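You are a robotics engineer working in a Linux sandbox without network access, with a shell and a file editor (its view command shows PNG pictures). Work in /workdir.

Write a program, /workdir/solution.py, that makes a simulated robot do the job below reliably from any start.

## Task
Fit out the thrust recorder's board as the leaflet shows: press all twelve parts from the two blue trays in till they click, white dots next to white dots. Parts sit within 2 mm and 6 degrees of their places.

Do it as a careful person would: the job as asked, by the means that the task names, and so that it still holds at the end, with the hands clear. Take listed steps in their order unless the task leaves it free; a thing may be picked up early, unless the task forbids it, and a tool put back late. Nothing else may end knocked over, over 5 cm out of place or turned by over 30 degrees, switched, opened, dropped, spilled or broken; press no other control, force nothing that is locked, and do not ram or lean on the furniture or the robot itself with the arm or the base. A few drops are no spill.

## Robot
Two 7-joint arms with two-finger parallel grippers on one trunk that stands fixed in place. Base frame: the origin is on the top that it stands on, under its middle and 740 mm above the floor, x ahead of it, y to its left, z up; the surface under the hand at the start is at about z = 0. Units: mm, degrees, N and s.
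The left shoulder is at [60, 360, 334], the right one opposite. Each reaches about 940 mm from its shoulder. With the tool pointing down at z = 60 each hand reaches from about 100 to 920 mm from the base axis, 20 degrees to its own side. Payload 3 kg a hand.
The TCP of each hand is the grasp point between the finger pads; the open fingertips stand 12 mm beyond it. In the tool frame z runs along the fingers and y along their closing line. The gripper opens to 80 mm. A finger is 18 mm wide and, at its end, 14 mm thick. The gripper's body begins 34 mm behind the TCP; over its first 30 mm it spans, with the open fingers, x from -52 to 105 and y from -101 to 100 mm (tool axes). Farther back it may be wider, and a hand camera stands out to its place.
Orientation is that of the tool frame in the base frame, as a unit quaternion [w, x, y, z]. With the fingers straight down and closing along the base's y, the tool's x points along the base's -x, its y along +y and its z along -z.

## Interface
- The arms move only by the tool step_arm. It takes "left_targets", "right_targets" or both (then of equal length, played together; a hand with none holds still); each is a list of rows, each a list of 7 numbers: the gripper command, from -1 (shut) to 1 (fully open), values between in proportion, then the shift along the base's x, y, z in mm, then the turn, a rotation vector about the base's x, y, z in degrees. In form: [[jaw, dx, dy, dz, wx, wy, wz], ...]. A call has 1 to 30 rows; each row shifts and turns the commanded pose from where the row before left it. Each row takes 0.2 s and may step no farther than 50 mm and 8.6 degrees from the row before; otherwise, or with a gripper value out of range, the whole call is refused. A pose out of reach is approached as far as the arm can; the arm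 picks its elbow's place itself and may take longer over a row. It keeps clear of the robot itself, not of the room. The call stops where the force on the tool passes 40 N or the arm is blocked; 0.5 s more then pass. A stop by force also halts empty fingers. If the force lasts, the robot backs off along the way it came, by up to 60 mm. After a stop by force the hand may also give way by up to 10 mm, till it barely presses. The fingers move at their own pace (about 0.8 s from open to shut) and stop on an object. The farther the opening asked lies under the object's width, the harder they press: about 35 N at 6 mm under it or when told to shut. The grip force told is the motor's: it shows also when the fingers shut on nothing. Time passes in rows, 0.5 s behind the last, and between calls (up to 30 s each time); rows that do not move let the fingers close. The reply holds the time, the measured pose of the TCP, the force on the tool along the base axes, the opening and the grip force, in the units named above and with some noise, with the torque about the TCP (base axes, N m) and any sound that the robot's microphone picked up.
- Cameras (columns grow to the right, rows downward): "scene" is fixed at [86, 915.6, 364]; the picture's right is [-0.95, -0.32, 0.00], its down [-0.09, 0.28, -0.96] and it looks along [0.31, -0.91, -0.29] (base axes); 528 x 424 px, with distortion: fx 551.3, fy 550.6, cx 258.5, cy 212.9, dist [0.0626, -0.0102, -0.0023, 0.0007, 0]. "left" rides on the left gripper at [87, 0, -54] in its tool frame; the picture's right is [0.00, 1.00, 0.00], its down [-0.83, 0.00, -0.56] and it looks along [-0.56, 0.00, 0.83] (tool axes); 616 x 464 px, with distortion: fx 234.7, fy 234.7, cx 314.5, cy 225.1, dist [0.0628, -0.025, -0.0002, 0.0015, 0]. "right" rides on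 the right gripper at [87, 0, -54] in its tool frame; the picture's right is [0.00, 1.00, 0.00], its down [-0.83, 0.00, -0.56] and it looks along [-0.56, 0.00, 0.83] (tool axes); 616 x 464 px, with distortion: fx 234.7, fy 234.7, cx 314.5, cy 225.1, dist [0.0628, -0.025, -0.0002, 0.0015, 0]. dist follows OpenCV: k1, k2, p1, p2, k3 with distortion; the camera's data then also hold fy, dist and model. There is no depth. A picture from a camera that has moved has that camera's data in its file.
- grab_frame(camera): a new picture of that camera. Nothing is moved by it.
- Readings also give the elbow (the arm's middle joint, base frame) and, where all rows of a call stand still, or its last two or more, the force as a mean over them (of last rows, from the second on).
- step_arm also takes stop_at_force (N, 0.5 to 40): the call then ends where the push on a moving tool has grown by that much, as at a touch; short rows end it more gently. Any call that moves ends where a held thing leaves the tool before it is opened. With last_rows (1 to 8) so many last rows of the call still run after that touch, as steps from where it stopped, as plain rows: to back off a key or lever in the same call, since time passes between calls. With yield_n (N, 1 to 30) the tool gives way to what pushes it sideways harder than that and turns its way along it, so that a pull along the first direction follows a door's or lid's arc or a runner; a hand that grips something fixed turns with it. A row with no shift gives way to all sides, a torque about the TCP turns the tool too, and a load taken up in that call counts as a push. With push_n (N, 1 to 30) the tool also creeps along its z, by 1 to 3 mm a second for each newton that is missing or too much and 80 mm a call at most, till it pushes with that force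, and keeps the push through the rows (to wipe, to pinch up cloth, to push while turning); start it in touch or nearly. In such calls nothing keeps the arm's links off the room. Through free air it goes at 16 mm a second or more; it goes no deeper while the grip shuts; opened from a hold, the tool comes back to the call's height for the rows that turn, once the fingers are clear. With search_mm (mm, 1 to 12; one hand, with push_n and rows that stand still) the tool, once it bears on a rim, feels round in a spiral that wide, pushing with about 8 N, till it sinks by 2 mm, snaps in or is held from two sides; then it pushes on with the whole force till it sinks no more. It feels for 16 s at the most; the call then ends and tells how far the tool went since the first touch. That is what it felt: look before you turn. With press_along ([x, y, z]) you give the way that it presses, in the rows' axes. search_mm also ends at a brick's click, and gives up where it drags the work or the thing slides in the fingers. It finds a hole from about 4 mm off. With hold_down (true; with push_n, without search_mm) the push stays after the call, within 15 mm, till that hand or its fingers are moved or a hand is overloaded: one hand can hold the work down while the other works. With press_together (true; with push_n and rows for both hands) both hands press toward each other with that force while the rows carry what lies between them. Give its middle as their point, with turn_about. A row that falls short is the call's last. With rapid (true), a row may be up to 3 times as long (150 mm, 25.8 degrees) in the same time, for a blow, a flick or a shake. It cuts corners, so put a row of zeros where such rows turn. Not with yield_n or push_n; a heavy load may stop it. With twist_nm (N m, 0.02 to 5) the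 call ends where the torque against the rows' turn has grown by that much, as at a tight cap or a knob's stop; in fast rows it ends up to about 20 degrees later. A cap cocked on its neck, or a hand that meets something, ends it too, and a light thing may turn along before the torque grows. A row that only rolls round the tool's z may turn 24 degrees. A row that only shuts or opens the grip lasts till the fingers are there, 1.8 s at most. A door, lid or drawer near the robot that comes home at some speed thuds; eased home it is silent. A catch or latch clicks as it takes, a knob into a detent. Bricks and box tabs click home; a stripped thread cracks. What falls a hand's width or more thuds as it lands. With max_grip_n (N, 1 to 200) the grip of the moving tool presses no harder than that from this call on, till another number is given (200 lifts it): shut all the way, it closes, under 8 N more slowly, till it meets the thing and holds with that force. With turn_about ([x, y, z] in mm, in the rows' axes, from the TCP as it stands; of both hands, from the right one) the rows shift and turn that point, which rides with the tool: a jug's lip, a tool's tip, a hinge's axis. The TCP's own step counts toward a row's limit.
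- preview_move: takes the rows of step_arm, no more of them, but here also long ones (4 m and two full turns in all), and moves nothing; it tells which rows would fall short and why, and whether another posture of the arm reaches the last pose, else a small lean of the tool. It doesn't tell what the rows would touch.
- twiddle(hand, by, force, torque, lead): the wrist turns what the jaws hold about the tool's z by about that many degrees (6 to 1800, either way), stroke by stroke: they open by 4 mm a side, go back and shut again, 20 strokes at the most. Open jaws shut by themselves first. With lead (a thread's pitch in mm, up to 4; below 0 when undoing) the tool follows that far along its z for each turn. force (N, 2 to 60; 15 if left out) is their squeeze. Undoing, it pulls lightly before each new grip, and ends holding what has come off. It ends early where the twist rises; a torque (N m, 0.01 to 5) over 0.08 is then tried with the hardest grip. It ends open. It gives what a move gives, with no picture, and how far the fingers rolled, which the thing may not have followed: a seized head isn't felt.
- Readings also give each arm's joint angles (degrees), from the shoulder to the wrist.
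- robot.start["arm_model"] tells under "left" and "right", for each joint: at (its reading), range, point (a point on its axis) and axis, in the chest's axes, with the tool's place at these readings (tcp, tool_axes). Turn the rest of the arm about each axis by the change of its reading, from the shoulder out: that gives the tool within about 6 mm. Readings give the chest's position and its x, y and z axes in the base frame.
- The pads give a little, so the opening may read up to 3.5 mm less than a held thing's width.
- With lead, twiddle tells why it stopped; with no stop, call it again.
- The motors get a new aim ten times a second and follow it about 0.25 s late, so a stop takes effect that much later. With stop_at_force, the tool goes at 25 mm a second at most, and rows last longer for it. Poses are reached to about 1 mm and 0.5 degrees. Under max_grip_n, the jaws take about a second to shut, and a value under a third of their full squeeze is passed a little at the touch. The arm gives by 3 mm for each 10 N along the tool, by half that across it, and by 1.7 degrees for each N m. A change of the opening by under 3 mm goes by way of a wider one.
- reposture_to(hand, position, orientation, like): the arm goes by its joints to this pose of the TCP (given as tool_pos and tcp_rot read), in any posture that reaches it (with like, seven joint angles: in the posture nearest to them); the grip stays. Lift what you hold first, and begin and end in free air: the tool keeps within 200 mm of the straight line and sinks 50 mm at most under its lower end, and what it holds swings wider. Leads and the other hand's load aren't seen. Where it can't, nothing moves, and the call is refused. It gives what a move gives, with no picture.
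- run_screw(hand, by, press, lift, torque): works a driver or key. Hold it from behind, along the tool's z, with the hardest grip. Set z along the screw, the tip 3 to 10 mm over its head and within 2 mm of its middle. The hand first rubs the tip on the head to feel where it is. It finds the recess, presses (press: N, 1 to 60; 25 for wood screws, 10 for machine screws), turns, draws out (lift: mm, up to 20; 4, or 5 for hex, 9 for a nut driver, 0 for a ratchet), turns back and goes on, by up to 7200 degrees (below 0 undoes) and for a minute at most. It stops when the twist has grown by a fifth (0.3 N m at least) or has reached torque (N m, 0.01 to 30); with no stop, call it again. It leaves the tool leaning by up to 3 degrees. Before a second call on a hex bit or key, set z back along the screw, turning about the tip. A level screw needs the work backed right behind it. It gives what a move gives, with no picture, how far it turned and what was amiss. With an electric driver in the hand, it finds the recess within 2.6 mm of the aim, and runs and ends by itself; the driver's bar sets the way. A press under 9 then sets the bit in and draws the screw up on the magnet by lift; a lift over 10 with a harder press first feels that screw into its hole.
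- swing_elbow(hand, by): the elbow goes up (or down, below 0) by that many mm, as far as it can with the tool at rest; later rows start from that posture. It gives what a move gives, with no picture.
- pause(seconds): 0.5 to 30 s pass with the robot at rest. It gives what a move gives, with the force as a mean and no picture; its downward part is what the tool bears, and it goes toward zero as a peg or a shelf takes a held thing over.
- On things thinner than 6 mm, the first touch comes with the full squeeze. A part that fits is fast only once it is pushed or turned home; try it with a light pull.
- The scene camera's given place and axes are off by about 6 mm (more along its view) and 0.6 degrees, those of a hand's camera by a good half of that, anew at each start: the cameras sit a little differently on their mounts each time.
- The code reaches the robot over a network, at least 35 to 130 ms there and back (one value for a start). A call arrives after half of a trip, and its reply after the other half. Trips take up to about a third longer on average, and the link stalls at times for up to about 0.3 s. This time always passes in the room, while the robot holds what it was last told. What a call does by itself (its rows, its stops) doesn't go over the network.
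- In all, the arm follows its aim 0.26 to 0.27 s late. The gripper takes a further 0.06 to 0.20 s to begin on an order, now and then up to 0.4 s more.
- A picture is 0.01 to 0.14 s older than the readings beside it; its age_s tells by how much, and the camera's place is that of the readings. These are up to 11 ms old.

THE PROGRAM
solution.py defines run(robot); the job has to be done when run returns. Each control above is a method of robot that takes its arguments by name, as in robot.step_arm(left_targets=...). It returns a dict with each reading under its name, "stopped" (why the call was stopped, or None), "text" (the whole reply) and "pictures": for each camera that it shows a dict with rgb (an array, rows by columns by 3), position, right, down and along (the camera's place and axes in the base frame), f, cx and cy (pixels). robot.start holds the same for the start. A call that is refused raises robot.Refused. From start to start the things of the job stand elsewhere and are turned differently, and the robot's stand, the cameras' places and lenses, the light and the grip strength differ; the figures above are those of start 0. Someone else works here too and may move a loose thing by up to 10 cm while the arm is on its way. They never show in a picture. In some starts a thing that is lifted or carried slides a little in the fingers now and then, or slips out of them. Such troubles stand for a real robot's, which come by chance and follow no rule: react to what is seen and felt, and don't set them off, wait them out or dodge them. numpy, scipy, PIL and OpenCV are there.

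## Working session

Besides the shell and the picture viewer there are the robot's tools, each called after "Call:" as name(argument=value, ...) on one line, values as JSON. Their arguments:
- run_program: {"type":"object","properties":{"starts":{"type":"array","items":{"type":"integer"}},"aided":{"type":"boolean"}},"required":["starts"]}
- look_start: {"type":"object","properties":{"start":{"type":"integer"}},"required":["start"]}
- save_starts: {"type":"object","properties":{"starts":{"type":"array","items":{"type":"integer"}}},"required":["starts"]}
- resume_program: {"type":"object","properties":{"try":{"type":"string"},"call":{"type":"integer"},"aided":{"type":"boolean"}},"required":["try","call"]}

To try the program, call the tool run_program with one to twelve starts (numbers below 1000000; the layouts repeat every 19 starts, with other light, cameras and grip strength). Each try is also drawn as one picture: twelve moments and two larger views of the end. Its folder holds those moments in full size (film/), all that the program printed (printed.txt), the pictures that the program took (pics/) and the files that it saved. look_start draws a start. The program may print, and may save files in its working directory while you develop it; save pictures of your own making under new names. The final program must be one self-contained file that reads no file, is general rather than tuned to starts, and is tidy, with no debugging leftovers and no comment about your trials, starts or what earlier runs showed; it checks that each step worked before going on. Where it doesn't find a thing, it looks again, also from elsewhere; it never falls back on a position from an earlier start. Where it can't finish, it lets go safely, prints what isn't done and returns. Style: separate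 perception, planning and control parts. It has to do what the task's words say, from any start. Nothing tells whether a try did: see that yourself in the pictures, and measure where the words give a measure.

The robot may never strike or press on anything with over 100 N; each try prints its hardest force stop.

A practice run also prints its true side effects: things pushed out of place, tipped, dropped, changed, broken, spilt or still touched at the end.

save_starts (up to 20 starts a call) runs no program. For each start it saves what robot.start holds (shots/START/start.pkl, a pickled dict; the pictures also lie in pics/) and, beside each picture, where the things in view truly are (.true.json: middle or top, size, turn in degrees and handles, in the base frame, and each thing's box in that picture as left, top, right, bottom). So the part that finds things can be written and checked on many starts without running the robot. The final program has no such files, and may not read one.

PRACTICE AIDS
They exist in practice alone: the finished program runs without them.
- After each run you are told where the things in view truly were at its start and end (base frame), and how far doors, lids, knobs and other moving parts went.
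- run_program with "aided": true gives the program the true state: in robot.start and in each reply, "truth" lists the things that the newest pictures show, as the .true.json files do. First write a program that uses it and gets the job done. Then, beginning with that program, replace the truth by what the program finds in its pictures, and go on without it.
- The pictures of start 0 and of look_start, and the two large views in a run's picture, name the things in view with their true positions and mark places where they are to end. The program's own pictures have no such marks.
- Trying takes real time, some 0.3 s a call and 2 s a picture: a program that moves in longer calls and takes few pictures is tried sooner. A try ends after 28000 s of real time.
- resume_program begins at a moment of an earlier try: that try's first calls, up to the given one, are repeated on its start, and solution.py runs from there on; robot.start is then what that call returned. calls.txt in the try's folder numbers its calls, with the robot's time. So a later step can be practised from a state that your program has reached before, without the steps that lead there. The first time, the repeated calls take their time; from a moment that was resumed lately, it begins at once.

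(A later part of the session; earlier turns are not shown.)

```bash
cd /workdir; cat src/r_arm.py src/s_scout.py
```

```text
# ======================================================================================================================
# Control: one arm
# ======================================================================================================================

class Setback(Exception):
    """A step did not work out; the message tells how."""


class Load:
    """A part in a hand: the hold that was taken, the part's pose in the tool's frame and the width that the jaws read."""

    def __init__(self, kind, hold, grip, width):
        self.kind, self.hold, self.grip, self.width = kind, hold, grip, width
        self.origins = []  # the tool's pose where the part lay, if this hand has picked it up


def rows_along(start, way, jaw, pace=45., turn=8.):
    """Rows of step_arm that lead through the poses."""
    rows = []
    for pose in way:
        twist = start.twist_to(pose)
        count = int(np.ceil(max(norm(twist[:3]) / pace, norm(twist[3:]) / turn, 1)))
        rows += [[jaw, *map(float, twist / count)]] * count
        start = pose
    return rows


class Arm:
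    """One arm with its hand and its camera. Every move is laid out from where the hand is measured to be."""

    EMPTY_WIDTH = 1.5

    def __init__(self, robot, name, readings):
        self.robot, self.name, self.readings = robot, name, readings
        self.opening, self.load = FULL_OPENING, None
        self.table_z, self.clicks = 0., 0
        self.eye = self.pose.inv() @ camera_of(robot.start['pictures'][name])

    def reading(self, what):
        return self.readings[f'{self.name}_{what}']

    @property
    def pose(self):
        return Pose(self.reading('tool_pos'), Rotation.from_quat(np.roll(self.reading('tcp_rot'), -1)).as_matrix())

    @property
    def width(self):
        return float(self.reading('gripper_width'))

    @property
    def force(self):
        return np.array(self.reading('ft_force'), float)

    @property
    def jaw(self):
        return float(np.clip(2 * self.opening / FULL_OPENING - 1, -1, 1))

    @property
    def body(self):
        """The boxes of the hand and of what it holds, in the tool's frame."""
        boxes = hand_boxes(round(self.width))
        return boxes + Boxes.between(*self.load.kind.shape.bounds).at(self.load.grip) if self.load else boxes

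    def still(self, count):
        return [[self.jaw, 0, 0, 0, 0, 0, 0]] * count

    def play(self, rows, **options):
        """Runs the rows; gives the reason if they were stopped."""
        for begin in range(0, len(rows), 30):
            self.readings.update(self.robot.step_arm(**{f'{self.name}_targets': rows[begin:begin + 30]}, **options))
            self.clicks += any(line.startswith('heard') and 'snap' in line for line in self.readings['text'].splitlines())
            self.check_load()
            if self.readings['stopped']:
                return self.readings['stopped']
        return None

    def check_load(self):
        load = self.load
        if load and self.width < self.EMPTY_WIDTH:
            self.load = None
            raise Setback(f'the {load.kind.name} slipped out of the {self.name} hand')
        if load and abs(self.width - load.width) > 3:
            load.width = self.width
            raise Setback(f'the {load.kind.name} has turned in the {self.name} hand')

    def step(self, shift, rest=2):
        """Shifts the aim of the hand, whether or not the hand can follow it."""
        return self.play([[self.jaw, *map(float, shift), 0, 0, 0]] + self.still(rest))

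    def follow(self, way, pace=45., rest=1):
        """Moves through free air. What the arm had given under a load is made up in a second move."""
        stopped = self.play(rows_along(self.pose, way, self.jaw, pace) + self.still(rest))
        if not stopped and 3 < norm(way[-1].p - self.pose.p) < 15:
            stopped = self.play(rows_along(self.pose, way[-1:], self.jaw, pace) + self.still(rest))
        miss = self.pose.twist_to(way[-1])
        if stopped or norm(miss[:3]) > 5 or norm(miss[3:]) > 4:
            raise Setback(f'the {self.name} hand did not get where it was sent ({stopped or "out of reach"})')

    def settle(self, pose, back, within=.5):
        """Comes exactly to a pose. The joints stick a little, so each correction comes in anew from `back`."""
        self.follow([pose.shifted(back), pose], 15.)
        for _ in range(4):
            miss = self.pose.twist_to(pose)
            if norm(np.cross(miss[:3], unit(back))) < within and norm(miss[:3]) < 1.2 and norm(miss[3:]) < .6:
                break
            self.follow([pose.shifted(back), pose.shifted(back), pose.shifted(back / 2), pose])

    def feel(self, shift, force):
        """Moves slowly by the shift, or till it meets that force; tells whether it met it."""
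        return bool(self.play(rows_along(self.pose, [self.pose.shifted(shift)], self.jaw, 3.), stop_at_force=force))

    def ease_in(self, pose, direction, distance, force):
        """Lines up short of a pose and feels its way there along a direction. Gives how far short it was stopped."""
        self.settle(pose.shifted(-distance * direction), -5 * direction)
        for _ in range(2):
            left = (pose.p - self.pose.p) @ direction
            if left > .5 and self.feel(left * direction, force):
                self.step(-.4 * direction)
                break
        return (pose.p - self.pose.p) @ direction

    def set_opening(self, opening):
        if opening != self.opening:
            self.opening = opening
            self.play(self.still(2))

    def grip(self, kind, pose, hold):
        """Shuts the fingers on a part. They centre it and square it up, but leave it where it is along their pads."""
        self.set_opening(0)
        self.play(self.still(2))
        if not max(hold.width - 3.5, self.EMPTY_WIDTH) < self.width < hold.width + 1.5:
            self.set_opening(max(hold.opening, self.width + 4))
            raise Setback(f'the {self.name} hand did not get a proper hold of the {kind.name}')
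        grip = hold.tool.inv()
        off = (self.pose.inv() @ pose).p - grip.p
        self.load = Load(kind, hold, grip.shifted(off * [1, 0, 1]), self.width)

    def release(self, wider=0):
        hold, self.load = self.load.hold, None
        self.set_opening(max(hold.letting_go, self.width + 4) + wider)

    def leave(self):
        self.follow(approach(self.pose), 14., 2)

    def press(self, goal, entry, step, limit):
        """Pushes down in small steps till something clicks or resists, and eases off.

        `goal` is the tool's pose with the part home, `entry` how far above that the part meets its socket. Tells
        whether it clicked and how far above the goal the tool ended.
        """
        self.settle(goal.shifted((entry + 3) * Z), 4 * Z, .35)
        aim, clicks = self.pose.p[2], self.clicks
        while self.clicks == clicks and aim > goal.p[2] - 14:
            stopped, aim = self.step(-step * Z), aim - step
            if stopped or self.force[2] > (min(limit, 11) if self.pose.p[2] > goal.p[2] + entry else limit):
                break
        if self.clicks > clicks and limit > 10:
            self.step(-step * Z)
            aim -= step
        height = self.pose.p[2] - goal.p[2]
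        self.step(.8 * max(self.pose.p[2] - aim, 0) * Z)
        return self.clicks > clicks, height

    def is_held_down(self):
        """Pulls up lightly, and tells whether the held part resists."""
        self.step(3.5 * Z, 3)
        resists = self.force[2] < -4
        if resists:
            self.step(-3 * Z)
        return resists

    def preview(self, way):
        """Asks the robot about these poses: whether the arm gets through them, and whether any way leads to the last."""
        way = way[::-1][::int(np.ceil(len(way) / 30))][::-1]
        rows = rows_along(self.pose, way, self.jaw, 1e4, 1e4)
        try:
            text = self.robot.preview_move(**{f'{self.name}_targets': rows})['text']
        except self.robot.Refused:
            return False, True
        return 'every row' in text, 'no clear posture' not in text

    def reaches(self, poses):
        """Asks whether the arm gets to these poses one after the other, rising between them."""
        marks = [self.pose]
        for pose in poses:
            marks += marks_between(self.name, marks[-1], pose, 160)[1:]
        return self.preview(through(self.name, marks, pace=400., turn=60.))[0]

    def look(self):
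        """A new view from the hand's camera, placed by the tool's own reading, with the hand itself masked out."""
        view = View(self.robot.grab_frame(camera=self.name)['pictures'][self.name], self.name, self.pose, self.eye)
        return view.without(Shape(finger_solids(self.width) + HAND_SOLIDS[:1]), view.tool)


# ======================================================================================================================
# Control: two arms in one room
# ======================================================================================================================

class Hands:
    """Moves the hands about the scene. While one works, the other waits high up at its side."""

    def __init__(self, robot, scene):
        readings = dict(robot.start)
        self.arms = {hand: Arm(robot, hand, readings) for hand in SHOULDERS}
        self.scene, self.active = scene, 'left'

    def try_travel(self, arm, goal, room=0.):
        """Takes a hand to a pose that leaves it so much room, if there is a way; tells whether it did."""
        other = self.arms[other_hand(arm.name)]
        obstacles = self.scene.obstacles() + other.body.at(other.pose)
        if arm.body.at(goal).gap(obstacles) > room:
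            for way in routes(arm.name, arm.pose, goal, arm.body, obstacles):
                is_open, has_hope = arm.preview(way)
                if is_open:
                    arm.follow(way, 30. if arm.load else 45., 2)
                if is_open or not has_hope:
                    return is_open
        return False

    def travel(self, arm, goal):
        if not self.try_travel(arm, goal):
            raise Setback(f'there is no way for the {arm.name} hand to {goal.p.round()}')

    def park(self, arm):
        goals = parking_poses(arm.name)
        if min(norm(goal.p - arm.pose.p) for goal in goals) > 40 and not any(self.try_travel(arm, goal) for goal in goals):
            self.unwind(arm, goals[-1])

    def unwind(self, arm, goal):
        """Brings an arm whose joints are in the way back to the posture that it started in."""
        for height in (150, 330):
            arm.play(rows_along(arm.pose, [raised(arm.name, arm.pose, height)], arm.jaw) + arm.still(1))
        if arm.pose.p[2] < 140:
            raise Setback(f'the {arm.name} arm cannot rise')
        turn = np.roll(Rotation.from_matrix(goal.R).as_quat(), 1).tolist()
        arm.readings.update(arm.robot.reposture_to(hand=arm.name, position=goal.p.tolist(), orientation=turn,
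                                                   like=list(arm.robot.start[f'{arm.name}_joint angles'])))

    def park_both(self):
        for arm in sorted(self.arms.values(), key=lambda arm: side_of(arm.name) * arm.pose.p[1]):
            self.park(arm)

    def rise(self):
        """Takes both hands straight up from where they start, and aside."""
        for arm in self.arms.values():
            arm.follow([arm.pose.at_height(max(arm.pose.p[2], 400))])
        self.park_both()

    def engage(self, hand):
        """Makes room for a hand; gives its arm."""
        self.park(self.arms[other_hand(hand)])
        self.active = hand
        if self.scene.board:
            self.scene.board = self.scene.board.at_height(self.arms[hand].table_z)
        return self.arms[hand]


# ======================================================================================================================
# Control: looking about
# ======================================================================================================================

class Scout:
    """Takes the cameras to where they are needed and keeps the scene up to date."""

    SURE_LIKENESS, LEAST_LIKENESS = .32, .24

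    def __init__(self, hands, scene):
        self.hands, self.scene, self.surveys = hands, scene, 0

    def view_from(self, hand, poses):
        """A view from the first of the poses that the hand can get to, in a list; an empty one if it gets to none."""
        arm = self.hands.engage(hand)
        return [arm.look()] if any(self.hands.try_travel(arm, pose, 4.) for pose in poses) else []

    def views_from_above(self, places):
        """Views from above places (y, x): first by the hand that is at work, then by the other; each from the middle out."""
        side = side_of(self.hands.active)
        return [view for y, x in sorted(places, key=lambda place: (side * place[0] <= 0, abs(place[0])))
                for view in self.view_from('left' if y > 0 else 'right', overhead_poses(y, x))]

    def plain(self, view):
        return in_plain_light(view, view.outline(BOARD_BASE, self.scene.board))

    def look_at(self, place, misfit, hands):
        """A close view of a place, from the direction with the least misfit that one of the hands can manage; or None."""
        tools = {hand: self.hands.arms[hand].pose for hand in hands}
        liked = min(hands, key=lambda hand: easiest_strain(hand, place) + .5 * (hand != self.hands.active))
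        for hand, pose in itertools.islice(close_poses(self.scene, tools, place, misfit, liked), 16):
            for view in self.view_from(hand, [pose]):
                return self.plain(view)
        return None

    def spot_board(self, views):
        """Searches views from above for the board; tells whether one shows it clearly."""
        likeness, board = max((search_board(view, self.scene.seated) for view in views), key=first, default=(0, None))
        if likeness > self.LEAST_LIKENESS:
            self.scene.board = board
        return likeness > self.SURE_LIKENESS + .04

    def get_bearings(self):
        """Finds the board and the leaflet, and by the board each camera's true place on its hand."""
        views = []
        for ys in ((80, -80), (-200, 200), (0, 320)):
            views += self.views_from_above([(y, 390) for y in ys])
            if self.spot_board(views):
                break
        if self.scene.board is None:
            raise Setback('the board is nowhere to be seen')
        self.scene.note_leaflet(Overview(views, self.scene.board), 15.)
        for hand in (self.hands.active, other_hand(self.hands.active)):
            self.calibrate(hand)

    def calibrate(self, hand):
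        arm = self.hands.arms[hand]
        for _ in range(3):
            views = [view for poses in calibration_poses(hand, self.scene.board) for view in self.view_from(hand, poses)]
            table_z = self.feel_table_height(arm)
            if len(views) >= 3 and abs(table_z) < 3:
                eye, board, misfit = calibrate(views, arm.eye, self.scene.board.at_height(table_z))
                if misfit < 2:
                    arm.eye, arm.table_z, self.scene.board = eye, board.p[2], board
                    return
            self.spot_board(self.view_from(hand, overhead_poses(self.scene.board.p[1])))
        raise Setback(f'the views of the {hand} camera do not agree')

    def feel_table_height(self, arm):
        """The table's height as this arm has it, by a light touch on the empty socket in the middle of the board."""
        socket = min(SOCKETS, key=lambda socket: norm(socket.seat.p))
        arm.set_opening(0)
        for tool in pushing_tools(self.scene, socket, arm.name, SOCKET_Z):
            if self.hands.try_travel(arm, approach(tool)[1]):
                arm.follow(approach(tool)[:1], 15.)
                arm.feel(-22 * Z, 3.)
                arm.play(arm.still(2))
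                height = arm.pose.p[2] - FINGER_REACH - SOCKET_Z
                arm.leave()
                return height
        return 0.

    def survey(self):
        """Looks the whole table over."""
        views = self.views_from_above(survey_places(self.scene.board.p[1], self.surveys))
        self.surveys += 1
        if len(views) < 3:
            raise Setback('the table cannot be surveyed')
        near = sorted(views, key=lambda view: norm(view.camera.p - self.scene.board.p))[:2]
        if not (self.follow_board(near[0]) or self.spot_board(near)):
            self.spot_board(views)
        self.scene.note_all(Overview(views, self.scene.board))

    def follow_board(self, view, least=SURE_LIKENESS):
        """Refines the board's pose by a view; tells whether the view shows it about where it was."""
        likeness, board = track_board(view, self.scene.board, self.scene.seated)
        if likeness > least:
            table_z = self.hands.arms[view.hand].table_z
            self.scene.board = fit_board(view, board.at_height(table_z), self.scene.seated)[0]
        return likeness > least

    def find(self, kind):
        """A loose part of a kind, looked at closely. If none is where the survey had one, the table is surveyed anew."""
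        for is_fresh in (False, True):
            if is_fresh:
                self.survey()
            for part in sorted(self.scene.parts, key=lambda part: (part.pose is None, not part.is_likely)):
                if kind in part.kinds and part in self.scene.parts and not part.views:
                    self.examine(part)
                if part.views and part.kind is kind:
                    self.examine_round(part)
                    if part in self.scene.parts:
                        return part
        raise Setback(f'no {kind.name} is to be seen')

    def examine_round(self, part):
        """Looks closely at whatever lies so near a part that the fingers could meet it."""
        for other in list(self.scene.parts):
            if other in self.scene.parts and other.pose is None and other.is_likely and other.boxes().gap(part.boxes(), 30) < 25:
                self.examine(other)

    def examine(self, part):
        """Finds what a part is and how it lies, and the same for its neighbours. If nothing is there, it is struck off."""
        scene, hands, place = self.scene, list(SHOULDERS), part.place
        taken, views, finding = [], [], None
        while len(taken) < (4 if finding else 2) and len(views) < (2 if finding and finding.margin > .03 else 3):
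            view = self.look_at(place, new_angle_on(place, finding, taken), hands)
            if view is None:
                break
            taken, hands = taken + [view], [view.hand]
            better = recognise(part.kinds, views + [view], place, scene.floor_at(place), scene.known(part), 7 if finding else 10)
            if better:
                views, finding, place = views + [view], better, better.pose(better.kind.shape.middle)
        if len(views) < 2:
            scene.parts.remove(part)
            return
        scene.note_part(part, finding, views)
        for other in list(scene.parts):
            if other in scene.parts and other.pose is None and other.is_likely and norm(other.place - part.place) < 70:
                finding = recognise(other.kinds, views, other.place, scene.floor_at(other.place), scene.known())
                if finding:
                    scene.note_part(other, finding, [])

    def confirm(self, part, arm):
        """Makes sure, from just above a part, that it is still there; and finds its pose as this arm has it."""
        views = [view for view in part.views if view.hand == arm.name] + [self.plain(arm.look())]
        pose, strength = refit(part.kind, views, part.pose, self.scene.known(part), [2, 2, .3, .1, .1, 2])
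        if strength < .5 or norm(pose.p - part.pose.p) > 5:
            part.forget()
            raise Setback(f'the {part.kind.name} is no longer where it was')
        part.identify(part.kind, pose, views)

    def check_grip(self, arm):
        """Finds how the held part sits in the hand now. Gives the view, without the part."""
        view, load = arm.look(), arm.load
        load.grip = fit_grip(view.unmasked(), load.kind, load.grip)
        return view.without(load.kind.shape, view.tool @ load.grip)

    def shows_seated(self, view, socket, seat):
        pose = self.scene.board @ seat
        found, strength = refit(socket.kind, [view], pose, self.scene.known(), [2, 2, .3, .1, .1, 3])
        return strength > 0 and norm(found.p - pose.p) < 2.5 and socket.kind.turn_between(found, pose) < 8

    def sees_seated(self, arm, socket, seat):
        """Looks whether a part is in its socket; in doubt, from further sides."""
        views, place = [self.plain(arm.look())], self.scene.board(seat.p)
        while not self.shows_seated(views[-1], socket, seat):
            view = self.look_at(place, new_angle_on(place, None, views), [arm.name]) if len(views) < 3 else None
            if view is None:
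                return False
            self.follow_board(view)
            views.append(view)
        return True
```

```bash
cd /workdir; cat src/t_job.py; cat dev/tab.txt | head -30
```

```text
# ======================================================================================================================
# Control: the job
# ======================================================================================================================

# For each kind: how high over its seat it meets the socket, the step to press by and the most force. Under the knob
# there is a push button, so it gets the lightest touch.
PRESSES = {kind: (SHAFT_Z - kind.seat_z, .8, 6.) if kind is KNOB else (PIN_LENGTH, 1.2, 19.) for kind in KINDS}


class Fitter:
    """Fits the parts in the leaflet's order."""

    ATTEMPTS = 14
    HOVER_Z = 46.
    AIM_OFFSETS = ((0, 0), (0, 0), (0, 0), (1.5, 0), (-1.5, 0), (0, 1.2), (0, -1.2))

    def __init__(self, robot):
        self.robot, self.scene = robot, Scene()
        self.hands = Hands(robot, self.scene)
        self.scout = Scout(self.hands, self.scene)
        self.failed_tools = []

    def work(self):
        self.hands.rise()
        self.scout.get_bearings()
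        self.scout.survey()
        for socket in SOCKETS:
            self.fit(socket)
        self.hands.park_both()

    def fit(self, socket):
        must_recover = False
        for _ in range(self.ATTEMPTS):
            try:
                if must_recover:
                    self.make_safe()
                    self.scout.survey()
                    must_recover = False
                self.advance(socket)
            except (Setback, self.robot.Refused) as setback:
                print(f'{socket.label}: {setback}')
                must_recover = True
            if socket in self.scene.seated:
                return
        raise Setback(f'giving up on {socket.label}')

    def advance(self, socket):
        """Seats a part, or else brings it a step nearer to that."""
        part = self.scout.find(socket.kind)
        is_upright = upper_side(part.kind, part.pose)[2] > .7
        main = self.try_directly if is_upright else self.try_by_handover
        for _ in range(2):
            if main(part, socket) or self.try_moving(part) or self.try_dragging(part):
                return
            self.failed_tools.clear()
            self.hands.park_both()
        raise Setback(f'there is no way to take the {part.kind.name}')

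    def can_reach(self, hand, tool, *later):
        """Whether a hand has not yet failed at a pose, can get there, and on from there to the later poses."""
        gaps = [tool.twist_to(other) for name, other in self.failed_tools if name == hand]
        return (all(norm(gap[:3]) > 2.5 or norm(gap[3:]) > 10 for gap in gaps)
                and self.hands.engage(hand).reaches([tool, *later]))

    def get_above(self, hand, tool, opening):
        """Takes a hand, open so far, to just short of a pose; tells whether there was a way."""
        arm = self.hands.engage(hand)
        arm.set_opening(opening)
        self.failed_tools.append((hand, tool))
        return self.hands.try_travel(arm, approach(tool)[1])

    def try_directly(self, part, socket):
        for hand, hold, end in direct_plans(self.scene, part, socket, self.hands.active):
            tool = part.pose @ hold.tool
            if self.can_reach(hand, tool, end) and self.get_above(hand, tool, hold.opening):
                self.seat(self.pick(hand, part, hold), socket)
                return True
        return False

    def try_by_handover(self, part, socket):
        for hand, giver, taker, meeting, ends in handover_plans(self.scene, part, socket):
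            other, tool = self.hands.arms[other_hand(hand)], part.pose @ giver.tool
            if (self.can_reach(hand, tool, meeting @ giver.tool) and other.reaches([meeting @ taker.tool] + ends)
                    and self.get_above(hand, tool, giver.opening)):
                self.hand_over(self.pick(hand, part, giver), other, taker, meeting)
                if seat_choices(self.scene, socket, other.name, other.load.grip, taker.letting_go):
                    self.seat(other, socket)
                else:
                    self.put_down(other)
                return True
        return False

    def try_moving(self, part):
        for hand, hold in move_plans(self.scene, part):
            tool = part.pose @ hold.tool
            rests = itertools.islice(resting_tools(self.scene, hand, tool, part.kind, hold.tool.inv(), hold), 0, 8, 2)
            if (self.can_reach(hand, tool) and any(self.can_reach(hand, tool, rest) for rest in rests)
                    and self.get_above(hand, tool, hold.opening)):
                self.put_down(self.pick(hand, part, hold))
                return True
        return False

    def try_dragging(self, part):
        for hand, tool, shift in drag_plans(self.scene, part):
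            if self.can_reach(hand, tool) and self.get_above(hand, tool, 0):
                self.drag(self.hands.arms[hand], part, part.pose.inv() @ tool, shift)
                self.scout.survey()
                return True
        return False

    def pick(self, hand, part, hold):
        """Takes the part that the hand is above. If a finger lands on something, it comes in a little to one side."""
        arm = self.hands.arms[hand]
        for aside in (0, 1.3, -1.3):
            self.scout.confirm(part, arm)
            if arm.ease_in(part.pose @ hold.tool @ Pose(aside * Y), -Z, 12., 5.) < 2:
                arm.grip(part.kind, part.pose, hold)
                arm.load.origins.append(arm.pose)
                self.scene.parts.remove(part)
                self.failed_tools.pop()
                arm.leave()
                return arm
            arm.follow(approach(part.pose @ hold.tool), 14., 2)
        raise Setback(f'the fingers met something above the {part.kind.name}')

    def drag(self, arm, part, touch, shift):
        """Sets the shut fingertips on the part that the hand is above, at a pose in its frame, and draws it along."""
        self.scout.confirm(part, arm)
        arm.ease_in((part.pose @ touch).shifted(-3 * Z), -Z, 12., 3.)
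        arm.step(-2 * Z)
        arm.feel(shift, 14.)
        arm.leave()

    def hand_over(self, one, other, taker, meeting):
        """One hand holds its part up at the meeting pose, and the other takes it by the top."""
        self.hands.travel(one, meeting @ one.load.grip.inv())
        givers_view = self.scout.check_grip(one).unmasked()
        kind, pose = one.load.kind, one.pose @ one.load.grip
        other.set_opening(taker.opening + 2)
        views = []
        for stations in HANDOVER_STATIONS:
            if not any(self.hands.try_travel(other, pose @ taker.tool @ Pose(station), 3.) for station in stations):
                raise Setback(f'the {other.name} hand cannot get at the {kind.name}')
            views.append(other.look().unmasked())
        pose, facing, dot = fit_offered(kind, givers_view, views[1:], pose)
        if kind.key == 360 and dot < 250:
            raise Setback(f'the {kind.name} does not show its dot to the {other.name} hand')
        tool = pose @ taker.tool
        if other.ease_in(tool, tool.R[:, 2], 8., 3.) > 2.5:
            raise Setback(f'the {other.name} hand met something before the {kind.name}')
        other.grip(kind, pose, taker)
        other.load.grip = other.load.grip @ facing
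        one.release(8)
        one.follow([one.pose @ Pose(-70 * Z)], 15.)
        other.play(other.still(1))
        self.hands.engage(other.name)

    def hover(self, arm, socket):
        """Brings the held part over its socket. Gives the seat, in the board's frame, that it is lined up with."""
        scene, load = self.scene, arm.load
        for _, seat in seat_choices(scene, socket, arm.name, load.grip, load.hold.letting_go, arm.pose)[:6]:
            if self.hands.try_travel(arm, (scene.board @ seat).at_height(self.HOVER_Z) @ load.grip.inv()):
                return seat
        raise Setback(f'the {load.kind.name} cannot be brought to its socket as it is held')

    def line_up(self, arm, socket):
        """Hovers till one view shows both the part and the board where they are taken to be. Gives the seat."""
        least = Scout.SURE_LIKENESS
        for _ in range(5):
            seat = self.hover(arm, socket)
            planned = self.scene.board @ seat @ arm.load.grip.inv()
            if not self.scout.follow_board(self.scout.check_grip(arm), least):
                self.scout.spot_board(self.scout.view_from(arm.name, overhead_poses(self.scene.board.p[1])))
                least = Scout.LEAST_LIKENESS
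                continue
            change = planned.twist_to(self.scene.board @ seat @ arm.load.grip.inv())
            if norm(change[:3]) < 3 and norm(change[3:]) < 3:
                return seat
        raise Setback(f'the {socket.kind.name} could not be lined up with its socket')

    def seat(self, arm, socket):
        """Presses the held part home. If it misses, it is lined up anew, and later tried a little to one side."""
        kind = socket.kind
        for misses, (along, across) in enumerate(self.AIM_OFFSETS):
            if misses == 2:
                self.feel_grip_depth(arm)
            seat = self.line_up(arm, socket)
            goal = self.scene.board @ seat @ arm.load.grip.inv()
            clicked, _ = arm.press(goal.shifted(rot(Z * yaw_of(goal)) @ [along, across, 0]), *PRESSES[kind])
            if clicked or arm.is_held_down():
                arm.release()
                arm.leave()
                self.check_seated(arm, socket, seat, clicked)
                self.scene.seated.append(socket)
                return
            arm.follow([arm.pose.at_height(goal.p[2] + self.HOVER_Z - kind.seat_z)], 8.)
        raise Setback(f'the {kind.name} does not go in')

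    def check_seated(self, arm, socket, seat, clicked):
        """A part counts as home by two of three signs: it clicked, it is seen there, it is felt at the right height."""
        is_seen = self.scout.sees_seated(arm, socket, seat)
        if not (clicked and is_seen):
            clicked_now, height = self.push_home(arm, socket)
            if (clicked or clicked_now) + is_seen + (abs(height) < 1) < 2:
                raise Setback(f'the {socket.kind.name} has not stayed in its socket')

    def push_home(self, arm, socket):
        """Presses on the part in a socket with the shut fingertips. Tells whether it clicked and how high it stands."""
        kind = socket.kind
        arm.set_opening(0)
        for tool in pushing_tools(self.scene, socket, arm.name, kind.seat_z + kind.height_in_the_middle):
            if self.hands.try_travel(arm, approach(tool)[1]):
                outcome = arm.press(tool, *PRESSES[kind])
                arm.leave()
                return outcome
        return False, np.inf

    def touch_down(self, arm, last_resorts=()):
        """Lowers the held part till it touches the table or a tray, at a place with room round it."""
        self.hands.engage(arm.name)
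        load = arm.load
        goals = resting_tools(self.scene, arm.name, arm.pose, load.kind, load.grip, load.hold)
        for goal in itertools.chain(goals, last_resorts):
            if arm.reaches([goal]) and self.hands.try_travel(arm, approach(goal)[1]):
                self.scout.check_grip(arm)
                arm.follow(approach(goal)[:1], 15.)
                arm.feel(-24 * Z, 3.)
                return
        raise Setback(f'there is no room to put the {load.kind.name} down')

    def feel_grip_depth(self, arm):
        """Finds by a touch how deep the held part sits in the fingers, which the camera can hardly tell."""
        self.touch_down(arm)
        arm.play(arm.still(2))
        pose = arm.pose @ arm.load.grip
        air = lowest(arm.load.kind, pose) - self.scene.floor_at(pose.p)
        if abs(air) < 7:
            arm.load.grip = arm.pose.inv() @ pose.shifted(-air * Z)
        arm.leave()

    def put_down(self, arm):
        load = arm.load
        self.touch_down(arm, load.origins)
        self.scene.parts.insert(0, Part((load.kind,), (arm.pose @ load.grip)(load.kind.shape.middle)))
        arm.release(2)
        arm.leave()

    def make_safe(self):
        """Draws the hands back from whatever they are at, puts down what they hold and parks them."""
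        arms = sorted(self.hands.arms.values(), key=lambda arm: arm.load is not None)
        for arm, other in zip(arms, arms[::-1]):
            if arm.body.at(arm.pose).gap(other.body.at(other.pose), 40.) < 40:
                arm.follow([arm.pose @ Pose(-90 * Z)], 15.)
            elif arm.body.at(arm.pose).bottom() < self.HOVER_Z - 8:
                arm.leave()
        for arm in arms:
            if arm.load:
                self.put_down(arm)
        self.hands.park_both()

    def give_up(self):
        for _ in range(3):
            try:
                self.make_safe()
                return
            except (Setback, self.robot.Refused) as setback:
                print(f'while letting go: {setback}')


def run(robot):
    fitter = Fitter(robot)
    try:
        fitter.work()
    except (Setback, robot.Refused) as setback:
        print(setback)
        fitter.give_up()
    left = [socket.label for socket in SOCKETS if socket not in fitter.scene.seated]
    print(f'not done: {", ".join(left)}' if left else 'all twelve parts are in')
== start 0 L [546.2, 105.2, 309.3] R [552.2, -402.7, 261.8] scene [ 86.  915.6 364. ] (424, 528, 3) (464, 616, 3) 234.7 chest [-0.1, 0.0, 333.8]
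    recorder carrier board     [356.0, 4.0, 18.0] [216.0, 146.0, 36.0] -94.0 0 [0.0, 36.0]
    blue processor module      [183.0, 145.0, 6.0] [44.0, 19.0, 13.0] 132.0 0 [0.0, 13.0]
    green amplifier module     [452.0, 246.0, 9.0] [30.0, 20.0, 11.0] -74.0 0 [4.0, 15.0]
    green amplifier module     [242.0, -242.0, 5.0] [30.0, 20.0, 11.0] -92.0 0 [0.0, 11.0]
    red current module         [481.0, -83.0, 6.0] [26.0, 18.0, 13.0] 45.0 0 [0.0, 13.0]
    purple clock module        [255.0, 399.0, 6.0] [24.0, 22.0, 13.0] 114.0 0 [0.0, 13.0]
    teal display module        [479.0, 103.0, 6.0] [42.0, 26.0, 11.0] -38.0 0 [0.0, 11.0]
    orange relay               [471.0, -32.0, 10.0] [19.0, 16.0, 20.0] -156.0 0 [0.0, 21.0]
    black buzzer               [492.0, 25.0, 8.0] [14.0, 14.0, 15.0] 59.0 0 [0.0, 15.0]
    yellow fuse                [346.0, -340.0, 6.0] [19.0, 5.0, 17.0] -39.0 87 [3.0, 9.0]
    green terminal plug        [405.0, -263.0, 10.0] [21.0, 12.0, 20.0] -103.0 90 [4.0, 16.0]
    green terminal plug        [382.0, 196.0, 10.0] [21.0, 12.0, 20.0] 71.0 90 [4.0, 16.0]
    silver menu knob           [205.0, 29.0, 8.0] [18.0, 18.0, 15.0] 47.0 0 [0.0, 15.0]
    thrust recorder leaflet    [615.0, -10.0, 133.0] [420.0, 193.0, 265.0] -90.0 0 [0.0, 265.0]
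    blue parts tray            [365.0, -265.0, 7.0] [220.0, 220.0, 14.0] -90.0 0 [0.0, 14.0]
    yellow duster              [341.0, -594.0, 17.0] None None None None
== start 1 L [552.1, 92.8, 301.8] R [496.8, -452.2, 248.6] scene [ -51.7   88.8 1046.2] (424, 528, 3) (464, 616, 3) 234.7 chest [0.1, -0.2, 334.0]
    recorder carrier board     [338.0, -80.0, 18.0] [216.0, 146.0, 36.0] -3.0 0 [0.0, 36.0]
    blue processor module      [278.0, 114.0, 10.0] [44.0, 19.0, 13.0] -102.0 0 [4.0, 17.0]
    green amplifier module     [323.0, 277.0, 9.0] [30.0, 20.0, 11.0] -118.0 0 [4.0, 15.0]
    green amplifier module     [450.0, -302.0, 9.0] [30.0, 20.0, 11.0] 127.0 0 [4.0, 15.0]
    red current module         [352.0, -407.0, 10.0] [26.0, 18.0, 13.0] 108.0 0 [4.0, 17.0]
    purple clock module        [312.0, 346.0, 6.0] [24.0, 22.0, 13.0] -42.0 0 [0.0, 13.0]
    teal display module        [200.0, 267.0, 6.0] [42.0, 26.0, 11.0] 147.0 0 [0.0, 11.0]
    orange relay               [238.0, -359.0, 10.0] [19.0, 16.0, 20.0] 2.0 0 [0.0, 21.0]
    black buzzer               [462.0, 286.0, 11.0] [14.0, 14.0, 15.0] -166.0 90 [3.0, 19.0]
    yellow fuse                [478.0, -59.0, 9.0] [19.0, 5.0, 17.0] -121.0 0 [0.0, 17.0]
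    green terminal plug        [271.0, 45.0, 6.0] [21.0, 12.0, 20.0] -155.0 90 [0.0, 12.0]
    green terminal plug        [316.0, 190.0, 10.0] [21.0, 12.0, 20.0] 34.0 90 [4.0, 16.0]
```

```bash
cd /workdir; cut -c1-260 runs/018_start0/log.txt
```

```text
 l [430. 380. 470.] dq max 32 norm 55 path 314 dt 1.9 real 2.1 qerr [-0. -0. -0.  0.  0. -0. -0.] miss 0.3 dev 30 sink -1 
 r [ 430. -380.  470.] dq max 22 norm 27 path 142 dt 1.4 real 1.8 qerr [ 0. -0.  0.  0.  0. -0. -0.] miss 0.4 dev 6 sink 0 
t: 6.3
left_tool_pos: [429.7, 380.1, 469.8]
left_tcp_rot: [0.0, 0.0, 1.0, -0.001]
left_ft_force: [-0.1, -0.5, -0.4]
left_torque: [0.01, -0.03, -0.02]
left_gripper_width: 80.3
left_gripper_force: 0.1
left_joint angles: [-1.4, -34.1, -1.4, 131.1, -0.7, 83.0, -2.4]
left_elbow: [-50.3, 360.5, 644.3]
right_tool_pos: [429.6, -380.0, 470.1]
right_tcp_rot: [0.001, 0.0, 1.0, 0.0]
right_ft_force: [-0.1, -0.2, 0.1]
right_torque: [0.0, -0.04, 0.01]
right_gripper_width: 80.1
right_gripper_force: 0.1
right_joint angles: [-3.1, -34.2, 0.0, 131.2, 0.0, 82.9, -3.1]
right_elbow: [-49.5, -354.9, 641.8]
chest position: [-0.2, 0.0, 333.8]
chest axes: [[1.0, -0.0001, 0.0], [0.0001, 1.0, 0.0], [0.0, 0.0, 1.0]]
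 l [390. 157. 256.] dq max 168 norm 177 path 322 dt 4.8 real 5.8 qerr [ 1. -0. -1.  0. -1. -0.  1.] miss 0.3 dev 34 sink 0 
 l [288. 331. 136.] dq max 145 norm 221 path 430 dt 4.3 real 5.6 qerr [ 0.  1. -0. -0. -2.  1.  2.] miss 1.0 dev 136 sink -0 
 l [382. 136. 175.] dq max 238 norm 308 path 283 dt 6.4 real 10.2 qerr [-4.  0.  4.  0.  1. -1. -1.] miss 0.6 dev 53 sink 0 
 l [287. 431. 249.] dq max 187 norm 210 path 374 dt 5.2 real 7.6 qerr [ 0. -1. -1.  0. -1.  0.  0.] miss 0.3 dev 81 sink 0 
 l [347. 416. 210.] dq max 32 norm 51 path 75 dt 1.6 real 3.2 qerr [ 0.  0. -0. -0. -0.  0.  1.] miss 0.4 dev 6 sink 0 
 l [309. 150. 254.] dq max 60 norm 80 path 285 dt 2.3 real 2.5 qerr [-1.  0.  1.  0.  0. -0. -0.] miss 0.6 dev 36 sink 0 
 l [314. 235. 251.] dq max 54 norm 60 path 86 dt 2.1 real 2.6 qerr [-1.  0.  1. -0.  0. -0. -0.] miss 0.6 dev 5 sink 1 
 l [387. 145. 211.] dq max 23 norm 39 path 124 dt 1.5 real 2.8 qerr [ 2.  0. -2. -0. -0.  0.  0.] miss 0.1 dev 9 sink -0 
 l [345. 312. 139.] dq max 24 norm 40 path 191 dt 1.5 real 1.9 qerr [-0. -0. -0.  0.  0.  0. -0.] miss 1.0 dev 17 sink -0 
 l [251. -17. 254.] dq max 98 norm 118 path 381 dt 3.2 real 4.1 qerr [ 1. -0. -1.  0. -0. -0.  1.] miss 0.2 dev 51 sink 0 
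 l [ 353. -125.  247.] dq max 103 norm 108 path 149 dt 3.2 real 4.4 qerr [-0.  0.  0. -0. -0.  0. -0.] miss 0.8 dev 3 sink -0 
 l [270.  76. 162.] dq max 121 norm 129 path 234 dt 3.7 real 4.1 qerr [-2.  0.  2. -0.  1.  0. -1.] miss 0.3 dev 3 sink 0 
 l [310. 424. 245.] dq max 129 norm 152 path 379 dt 3.8 real 5.3 qerr [ 0. -0. -0.  0. -0. -0.  0.] miss 0.5 dev 51 sink 0 
 l [365. -86. 169.] dq max 142 norm 171 path 583 dt 4.2 real 5.4 qerr [-1.  0.  2. -0. -1.  0.  1.] miss 0.7 dev 114 sink 0 
 l [ 262. -103.  228.] dq max 100 norm 111 path 120 dt 3.2 real 5.1 qerr [-2.  0.  2. -0. -1. -0.  1.] miss 0.7 dev 4 sink -0 
 l [ 311. -107.  215.] dq max 33 norm 59 path 52 dt 1.6 real 2.0 qerr [-0. -0.  0.  0. -0. -0.  0.] miss 0.4 dev 6 sink 0 
no ik [236. 237. 166.]
 l [334. 191. 203.] dq max 134 norm 195 path 461 dt 4.1 real 5.0 qerr [-2.  0.  2.  0.  1.  1. -1.] miss 0.8 dev 139 sink 0 
 l [233.  80. 182.] dq max 213 norm 268 path 373 dt 5.8 real 7.8 qerr [ 0. -0. -0.  0. -0. -0.  0.] miss 0.7 dev 135 sink 0 
 l [308. 150. 200.] dq max 246 norm 247 path 104 dt 6.6 real 8.2 qerr [-3. -0.  3.  0.  3. -0. -2.] miss 0.8 dev 4 sink 0 
 l [237. -62. 214.] dq max 194 norm 198 path 229 dt 5.4 real 7.0 qerr [ 5. -0. -5.  0. -1. -0.  0.] miss 0.3 dev 20 sink -0 
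 l [312.  78. 221.] dq max 40 norm 53 path 162 dt 1.9 real 3.3 qerr [-1. -0.  1.  0.  1. -0. -1.] miss 0.5 dev 13 sink 0 
 l [273.  99. 246.] dq max 182 norm 183 path 51 dt 5.1 real 6.8 qerr [-1.  0.  1.  0.  1. -0. -0.] miss 0.6 dev 1 sink 0 
 l [ 334. -145.  153.] dq max 129 norm 152 path 277 dt 3.9 real 6.1 qerr [-0. -0. -0.  0.  0. -0. -0.] miss 0.3 dev 30 sink 0 
 l [285. 180. 237.] dq max 58 norm 91 path 356 dt 2.5 real 4.2 qerr [-1. -0.  1.  0.  1.  0. -1.] miss 0.4 dev 47 sink -0 
 l [327. 165. 204.] dq max 78 norm 94 path 58 dt 2.6 real 5.6 qerr [-2.  0.  2. -0.  1. -0. -0.] miss 0.5 dev 6 sink 0 
 l [381. 432. 235.] dq max 62 norm 92 path 281 dt 2.6 real 3.9 qerr [-0. -0.  0.  0.  0. -0. -0.] miss 0.7 dev 27 sink -0 
 l [ 359. -113.  228.] dq max 82 norm 138 path 600 dt 2.9 real 4.6 qerr [-3. -0.  3. -0. -1. -0.  1.] miss 0.6 dev 107 sink -0 
 l [263. 428. 145.] dq max 145 norm 193 path 891 dt 4.2 real 5.6 qerr [ 4. -3. -2.  1. -7. -1.  9.] miss 0.3 dev 284 sink -0 
 l [398. 273. 235.] dq max 126 norm 177 path 408 dt 4.0 real 5.6 qerr [ 0. -0. -0.  0. -0. -0.  0.] miss 0.5 dev 121 sink 0 
small l [400. 274. 235.] dq max 0 norm 1 path 2 dt 0.8 real 1.1 qerr [ 0. -0. -1.  0. -0. -0.  0.] miss 0.5 dev 0 sink 0 
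small l [410. 274. 235.] dq max 2 norm 3 path 10 dt 0.9 real 1.4 qerr [-1.  0.  1. -0.  1.  0. -0.] miss 0.5 dev 0 sink 0 
small l [450. 274. 234.] dq max 13 norm 22 path 41 dt 1.2 real 2.1 qerr [ 0. -0. -0.  0. -0.  0. -0.] miss 0.5 dev 2 sink 0 
 l [430.   0. 330.] dq max 132 norm 141 path 296 dt 3.9 real 5.3 qerr [-7.  0.  7.  0.  1. -0. -1.] miss 0.4 dev 26 sink -0 
into leaflet l [570.   0. 120.] dq max 34 norm 44 path 255 dt 1.8 real 2.5 qerr [-1. -0.  1.  0. -2. -0.  1.] miss 0.7 dev 17 sink -0 
```

```bash
cd /workdir; for s in 1 2 3 5; do echo == $s; grep -A3 '^PV' runs/018_start$s/log.txt | grep -v '^to\|^--\|^ [lr] ' | cut -c1-420 | head -30; done | head -90
```

```text
== 1
PV right -37 0 0 [ 61.  23.   2. 120.  -2.  37. -79.] right hand would fall short: row 4, 5 (row 4: the arm would meet the robot's body; short by 8.0 mm and 0.0 degrees; no clear posture reaches the last pose from here)
PV right -37 15 0 [ 57.  25.  11. 119.  18.  35. -91.] right hand would fall short: row 3, 4, 5 (row 3: the arm would meet the robot's body; short by 4.0 mm and 0.0 degrees; no clear posture reaches the last pose from here)
PV right -37 30 0 [  49.   26.   17.  119.   39.   37. -111.] right hand would fall short: row 4, 5 (row 4: the arm would meet the robot's body; short by 48.0 mm and 0.0 degrees; no clear posture reaches the last pose from here)
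PV right -37 45 0 [  43.   28.   19.  117.   55.   45. -127.] right hand would fall short: row 4, 5 (row 4: the arm would meet the robot's body; short by 30.0 mm and 0.0 degrees; no clear posture reaches the last pose from here)
PV right -37 60 0 [  40.   32.   18.  115.   67.   57. -139.] right hand would fall short: row 4, 5 (row 4: the arm would meet the robot's body; short by 18.0 mm and 0.0 degrees; no clear posture reaches the last pose from here)
PV right -37 -30 0 [ 52.  26.  14. 118.  40.  38.  68.] right hand would fall short: row 3, 4, 5 (row 3: the arm would meet the robot's body; short by 25.0 mm and 0.0 degrees; no clear posture reaches the last pose from here)
PV right -37 -45 0 [ 45.  28.  17. 117.  57.  46.  52.] right hand would fall short: row 4, 5 (row 4: the arm would meet the robot's body; short by 59.0 mm and 0.0 degrees; no clear posture reaches the last pose from here)
PV right -37 -60 0 [ 40.  32.  17. 115.  67.  57.  42.] right hand would fall short: row 4, 5 (row 4: the arm would meet the robot's body; short by 32.0 mm and 0.0 degrees; no clear posture reaches the last pose from here)
PV right -37 30 30 [  51.   31.   13.  107.   26.   56. -127.] right hand would fall short: row 4, 5 (row 4: the arm would meet the robot's body; short by 53.0 mm and 0.0 degrees; no clear posture reaches the last pose from here)
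PV right -37 30 -30 [ 48.  24.  23. 126.  51.  16. -93.] right hand would fall short: row 4, 5 (row 4: the arm would meet the robot's body; short by 53.0 mm and 0.0 degrees; no clear posture reaches the last pose from here)
PV right -37 45 45 [  50.   41.   11.   92.   27.   79. -140.] right hand would fall short: row 4, 5 (row 4: the arm would meet the robot's body; short by 44.0 mm and 0.0 degrees; no clear posture reaches the last pose from here)
PV right -37 45 -45 [ 14.  42.  49. 136. -12. -18. -40.] right hand would fall short: row 4, 5 (row 4: the arm would meet the robot's body; short by 48.0 mm and 0.0 degrees; no clear posture reaches the last pose from here)
PV left -37 0 0 [  41.  -11.   -5.  169.   -2.   22. -179.] left hand would fall short: row 4, 5 (row 4: the arm would meet the robot's body; short by 8.0 mm and 0.0 degrees; no clear posture reaches the last pose from here)
PV left -37 15 0 [  38.  -18.   -1.  171.   -1.   41. -179.] left hand would fall short: row 2, 3, 4, 5 (row 2: joint 4, 7 at its end (1 is at the shoulder); short by 6.0 mm and 0.0 degrees; no clear posture reaches the last pose from here)
PV left -37 30 0 [  32.   -8.    5.  161.    1.   57. -181.] left hand would fall short: row 3, 4, 5 (row 3: joint 4, 7 at its end (1 is at the shoulder); short by 9.0 mm and 0.0 degrees; no clear posture reaches the last pose from here)
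PV left -37 45 0 [  32.    3.    5.  151.   -0.   72. -180.] left hand would fall short: row 4, 5 (row 4: the arm would meet the robot's body; short by 30.0 mm and 0.0 degrees; no clear posture reaches the last pose from here)
PV left -37 60 0 [  36.   14.    1.  141.   -0.   86. -180.] left hand would fall short: row 4, 5 (row 4: the arm would meet the robot's body; short by 18.0 mm and 0.0 degrees; no clear posture reaches the last pose from here)
PV left -37 -30 0 [ 30.  -8.   8. 161.   1.  57.  -1.] left hand would fall short: row 3, 4, 5 (row 3: joint 4 at its end (1 is at the shoulder); short by 25.0 mm and 0.0 degrees; no clear posture reaches the last pose from here)
PV left -37 -45 0 [ 29.   3.   8. 151.  -0.  71.   0.] left hand would fall short: row 4, 5 (row 4: the arm would meet the robot's body; short by 58.0 mm and 0.0 degrees; no clear posture reaches the last pose from here)
PV left -37 -60 0 [ 35.  14.   2. 141.  -0.  85.   0.] left hand would fall short: row 4, 5 (row 4: the arm would meet the robot's body; short by 30.0 mm and 0.0 degrees; no clear posture reaches the last pose from here)
PV left -37 30 30 [  28.   -9.    3.  162.   15.   55. -168.] left hand would fall short: row 4, 5 (row 4: joint 4, 7 at its end (1 is at the shoulder); short by 56.0 mm and 0.0 degrees; no clear posture reaches the last pose from here)
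PV left -37 30 -30 [  44.   -9.   -1.  162.  -14.   55. -193.] left hand would fall short: row 3, 4, 5 (row 3: the arm would meet the robot's body; short by 20.0 mm and 0.0 degrees; no clear posture reaches the last pose from here)
PV left -37 45 45 [  34.   -0.  -11.  156.   23.   67. -166.] left hand would fall short: row 4, 5 (row 4: the arm would meet the robot's body; short by 45.0 mm and 0.0 degrees; no clear posture reaches the last pose from here)
PV left -37 45 -45 [  46.   -0.    5.  156.  -23.   67. -194.] left hand would fall short: row 4, 5 (row 4: the arm would meet the robot's body; short by 48.0 mm and 0.0 degrees; no clear posture reaches the last pose from here)
== 2
PV right 0 0 0 [  64.   62.    2.   50.   -2.   68. -114.] right hand would fall short: row 4, 5 (row 4: the arm would meet the robot's body; short by 10.0 mm and 0.0 degrees; no clear posture reaches the last pose from here)
PV right 0 15 0 [  62.   60.    9.   55.    6.   71. -115.] right hand would fall short: row 4, 5 (row 4: the arm would meet the other arm; short by 61.0 mm and 0.0 degrees; no clear posture reaches the last pose from here)
PV right 0 30 0 [  57.   79.   24.   23.    3.   92. -115.] right hand would fall short: row 1, 4, 5 (row 1: the arm is stretched; short by 73.0 mm and 0.0 degrees; no clear posture reaches the last pose from here)
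no ik [320. 360. 130.]
no ik [320. 360. 130.]
PV right 0 -30 0 [56. 76. 25. 30.  3. 89. 65.] right hand would fall short: row 1, 3, 4, 5 (row 1: the arm is stretched; short by 61.0 mm and 0.0 degrees; no clear posture reaches the last pose from here)
no ik [320. 360. 130.]
no ik [320. 360. 130.]
no ik [320. 360. 130.]
PV right 0 30 -30 [ 54.  54.  16.  70.  21.  57. -98.] right hand would fall short: row 4, 5 (row 4: the arm would meet the robot's body; short by 51.0 mm and 0.0 degrees; no clear posture reaches the last pose from here)
no ik [320. 360. 130.]
PV right 0 45 -45 [  46.   52.   23.   82.   39.   43. -103.] right hand would fall short: row 4, 5 (row 4: the arm would meet the robot's body; short by 48.0 mm and 0.0 degrees; no clear posture reaches the last pose from here)
PV left 0 0 0 [   2.  -11.   -2.  169.   -1.   23. -180.] left hand would fall short: row 4, 5 (row 4: the arm would meet the robot's body; short by 4.0 mm and 0.0 degrees; no clear posture reaches the last pose from here)
PV left 0 15 0 [   2.  -18.   -3.  171.   -1.   41. -179.] left hand would fall short: row 2, 3, 4, 5 (row 2: joint 4, 7 at its end (1 is at the shoulder); short by 5.0 mm and 0.0 degrees; no clear posture reaches the last pose from here)
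PV left 0 30 0 [   3.   -8.   -3.  161.   -0.   57. -180.] left hand would fall short: row 3, 4, 5 (row 3: joint 4, 7 at its end (1 is at the shoulder); short by 9.0 mm and 0.0 degrees; no clear posture reaches the last pose from here)
PV left 0 45 0 [   3.    3.   -3.  150.    0.   72. -180.] left hand would fall short: row 4, 5 (row 4: the arm would meet the robot's body; short by 28.0 mm and 0.0 degrees; no clear posture reaches the last pose from here)
PV left 0 60 0 [  -0.   14.    0.  141.   -0.   85. -180.] left hand would fall short: row 4, 5 (row 4: the arm would meet the robot's body; short by 16.0 mm and 0.0 degrees; no clear posture reaches the last pose from here)
PV left 0 -30 0 [  3.  -8.  -3. 161.  -0.  57.   0.] left hand would fall short: row 3, 4, 5 (row 3: joint 4 at its end (1 is at the shoulder); short by 27.0 mm and 0.0 degrees; no clear posture reaches the last pose from here)
PV left 0 -45 0 [  3.   3.  -3. 150.   0.  72.   0.] left hand would fall short: row 4, 5 (row 4: the arm would meet the robot's body; short by 56.0 mm and 0.0 degrees; no clear posture reaches the last pose from here)
PV left 0 -60 0 [  3.  14.  -2. 141.   0.  86.  -0.] left hand would fall short: row 4, 5 (row 4: the arm would meet the robot's body; short by 28.0 mm and 0.0 degrees; no clear posture reaches the last pose from here)
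PV left 0 30 30 [  -9.   -9.    2.  162.   14.   55. -168.] left hand would fall short: row 4, 5 (row 4: joint 4, 7 at its end (1 is at the shoulder); short by 56.0 mm and 0.0 degrees; no clear posture reaches the last pose from here)
PV left 0 30 -30 [   9.   -9.   -3.  162.  -15.   55. -192.] left hand would fall short: row 3, 4, 5 (row 3: joint 4 at its end (1 is at the shoulder); short by 26.0 mm and 0.0 degrees; no clear posture reaches the last pose from here)
PV left 0 45 45 [   0.   -1.  -14.  156.   23.   67. -166.] left hand would fall short: row 4, 5 (row 4: the arm would meet the robot's body; short by 40.0 mm and 0.0 degrees; no clear posture reaches the last pose from here)
PV left 0 45 -45 [  13.   -0.    0.  156.  -24.   67. -194.] left hand would fall short: row 4, 5 (row 4: the arm would meet the robot's body; short by 48.0 mm and 0.0 degrees; no clear posture reaches the last pose from here)
== 3
PV right -90 30 0 [ 88.  10.   3. 160.   2. -20.  -2.] right hand would fall short: row 1, 2, 3, 4, 5 (row 1: joint 6 at its end (1 is at the shoulder); short by 36.0 mm and 0.0 degrees; no clear posture reaches the last pose from here)
no ik [ 60. 100. 130.]
PV right -90 45 45 [  3.  44.  61. 155. -43. -10. -39.] right hand would fall short: row 1, 2, 3, 4, 5 (row 1: the arm would meet the robot's body; short by 85.0 mm and 0.0 degrees; no clear posture reaches the last pose from here)
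no ik [ 60.  30. 130.]
PV left -90 45 45 [ -21.   57.   84.  155.  -32.   72. -118.] left hand would fall short: row 1, 2, 3, 4, 5 (row 1: the arm would meet the robot's body; short by 84.0 mm and 0.0 degrees; no clear posture reaches the last pose from here)
== 5
PV left 60 0 0 [ -63.  -11.    3.  169.    2.   22. -181.] left hand would fall short: row 5 (row 5: the arm would meet the robot's body; short by 57.0 mm and 0.0 degrees; no clear posture reaches the last pose from here)
PV left 60 15 0 [ -51.  -18.  -11.  171.   -5.   41. -176.] left hand would fall short: row 2, 3, 4, 5 (row 2: joint 4, 7 at its end (1 is at the shoulder); short by 8.0 mm and 0.0 degrees; no clear posture reaches the last pose from here)
PV left 60 30 0 [ -58.   -8.   -2.  161.   -0.   57. -180.] left hand would fall short: row 3, 4, 5 (row 3: joint 4, 7 at its end (1 is at the shoulder); short by 9.0 mm and 0.0 degrees; no clear posture reaches the last pose from here)
PV left 60 45 0 [ -58.    3.   -2.  151.   -0.   71. -180.] left hand would fall short: row 4, 5 (row 4: joint 4 at its end (1 is at the shoulder); short by 19.0 mm and 0.0 degrees; no clear posture reaches the last pose from here)
PV left 60 60 0 [ -61.   14.    1.  141.   -0.   86. -180.] left hand would fall short: row 4, 5 (row 4: the arm would meet the robot's body; short by 9.0 mm and 0.0 degrees; no clear posture reaches the last pose from here)
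PV left 60 -30 0 [-64.  -8.   4. 161.   1.  57.  -0.] left hand would fall short: row 3, 4, 5 (row 3: joint 4 at its end (1 is at the shoulder); short by 28.0 mm and 0.0 degrees; no clear posture reaches the last pose from here)
PV left 60 -45 0 [-64.   3.   4. 151.  -0.  71.   0.] left hand would fall short: row 4, 5 (row 4: the arm would meet the robot's body; short by 47.0 mm and 0.0 degrees; no clear posture reaches the last pose from here)
PV left 60 -60 0 [-64.  14.   3. 141.  -0.  85.   1.] left hand would fall short: row 4, 5 (row 4: the arm would meet the robot's body; short by 19.0 mm and 0.0 degrees; no clear posture reaches the last pose from here)
PV left 60 30 30 [ -82.   -9.   16.  162.   17.   56. -170.] left hand would fall short: row 4, 5 (row 4: joint 4, 7 at its end (1 is at the shoulder); short by 56.0 mm and 0.0 degrees; no clear posture reaches the last pose from here)
PV left 60 30 -30 [ -47.   -9.   -7.  162.  -15.   56. -192.] left hand would fall short: row 3, 4, 5 (row 3: joint 4 at its end (1 is at the shoulder); short by 26.0 mm and 0.0 degrees; no clear posture reaches the last pose from here)
PV left 60 45 45 [ -82.   -0.    8.  156.   23.   67. -166.] left hand would fall short: row 4, 5 (row 4: the arm would meet the robot's body; short by 35.0 mm and 0.0 degrees; no clear posture reaches the last pose from here)
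PV left 60 45 -45 [ -65.   -1.   19.  156.  -23.   67. -194.] left hand would fall short: row 4, 5 (row 4: the arm would meet the robot's body; short by 42.0 mm and 0.0 degrees; no clear posture reaches the last pose from here)
```

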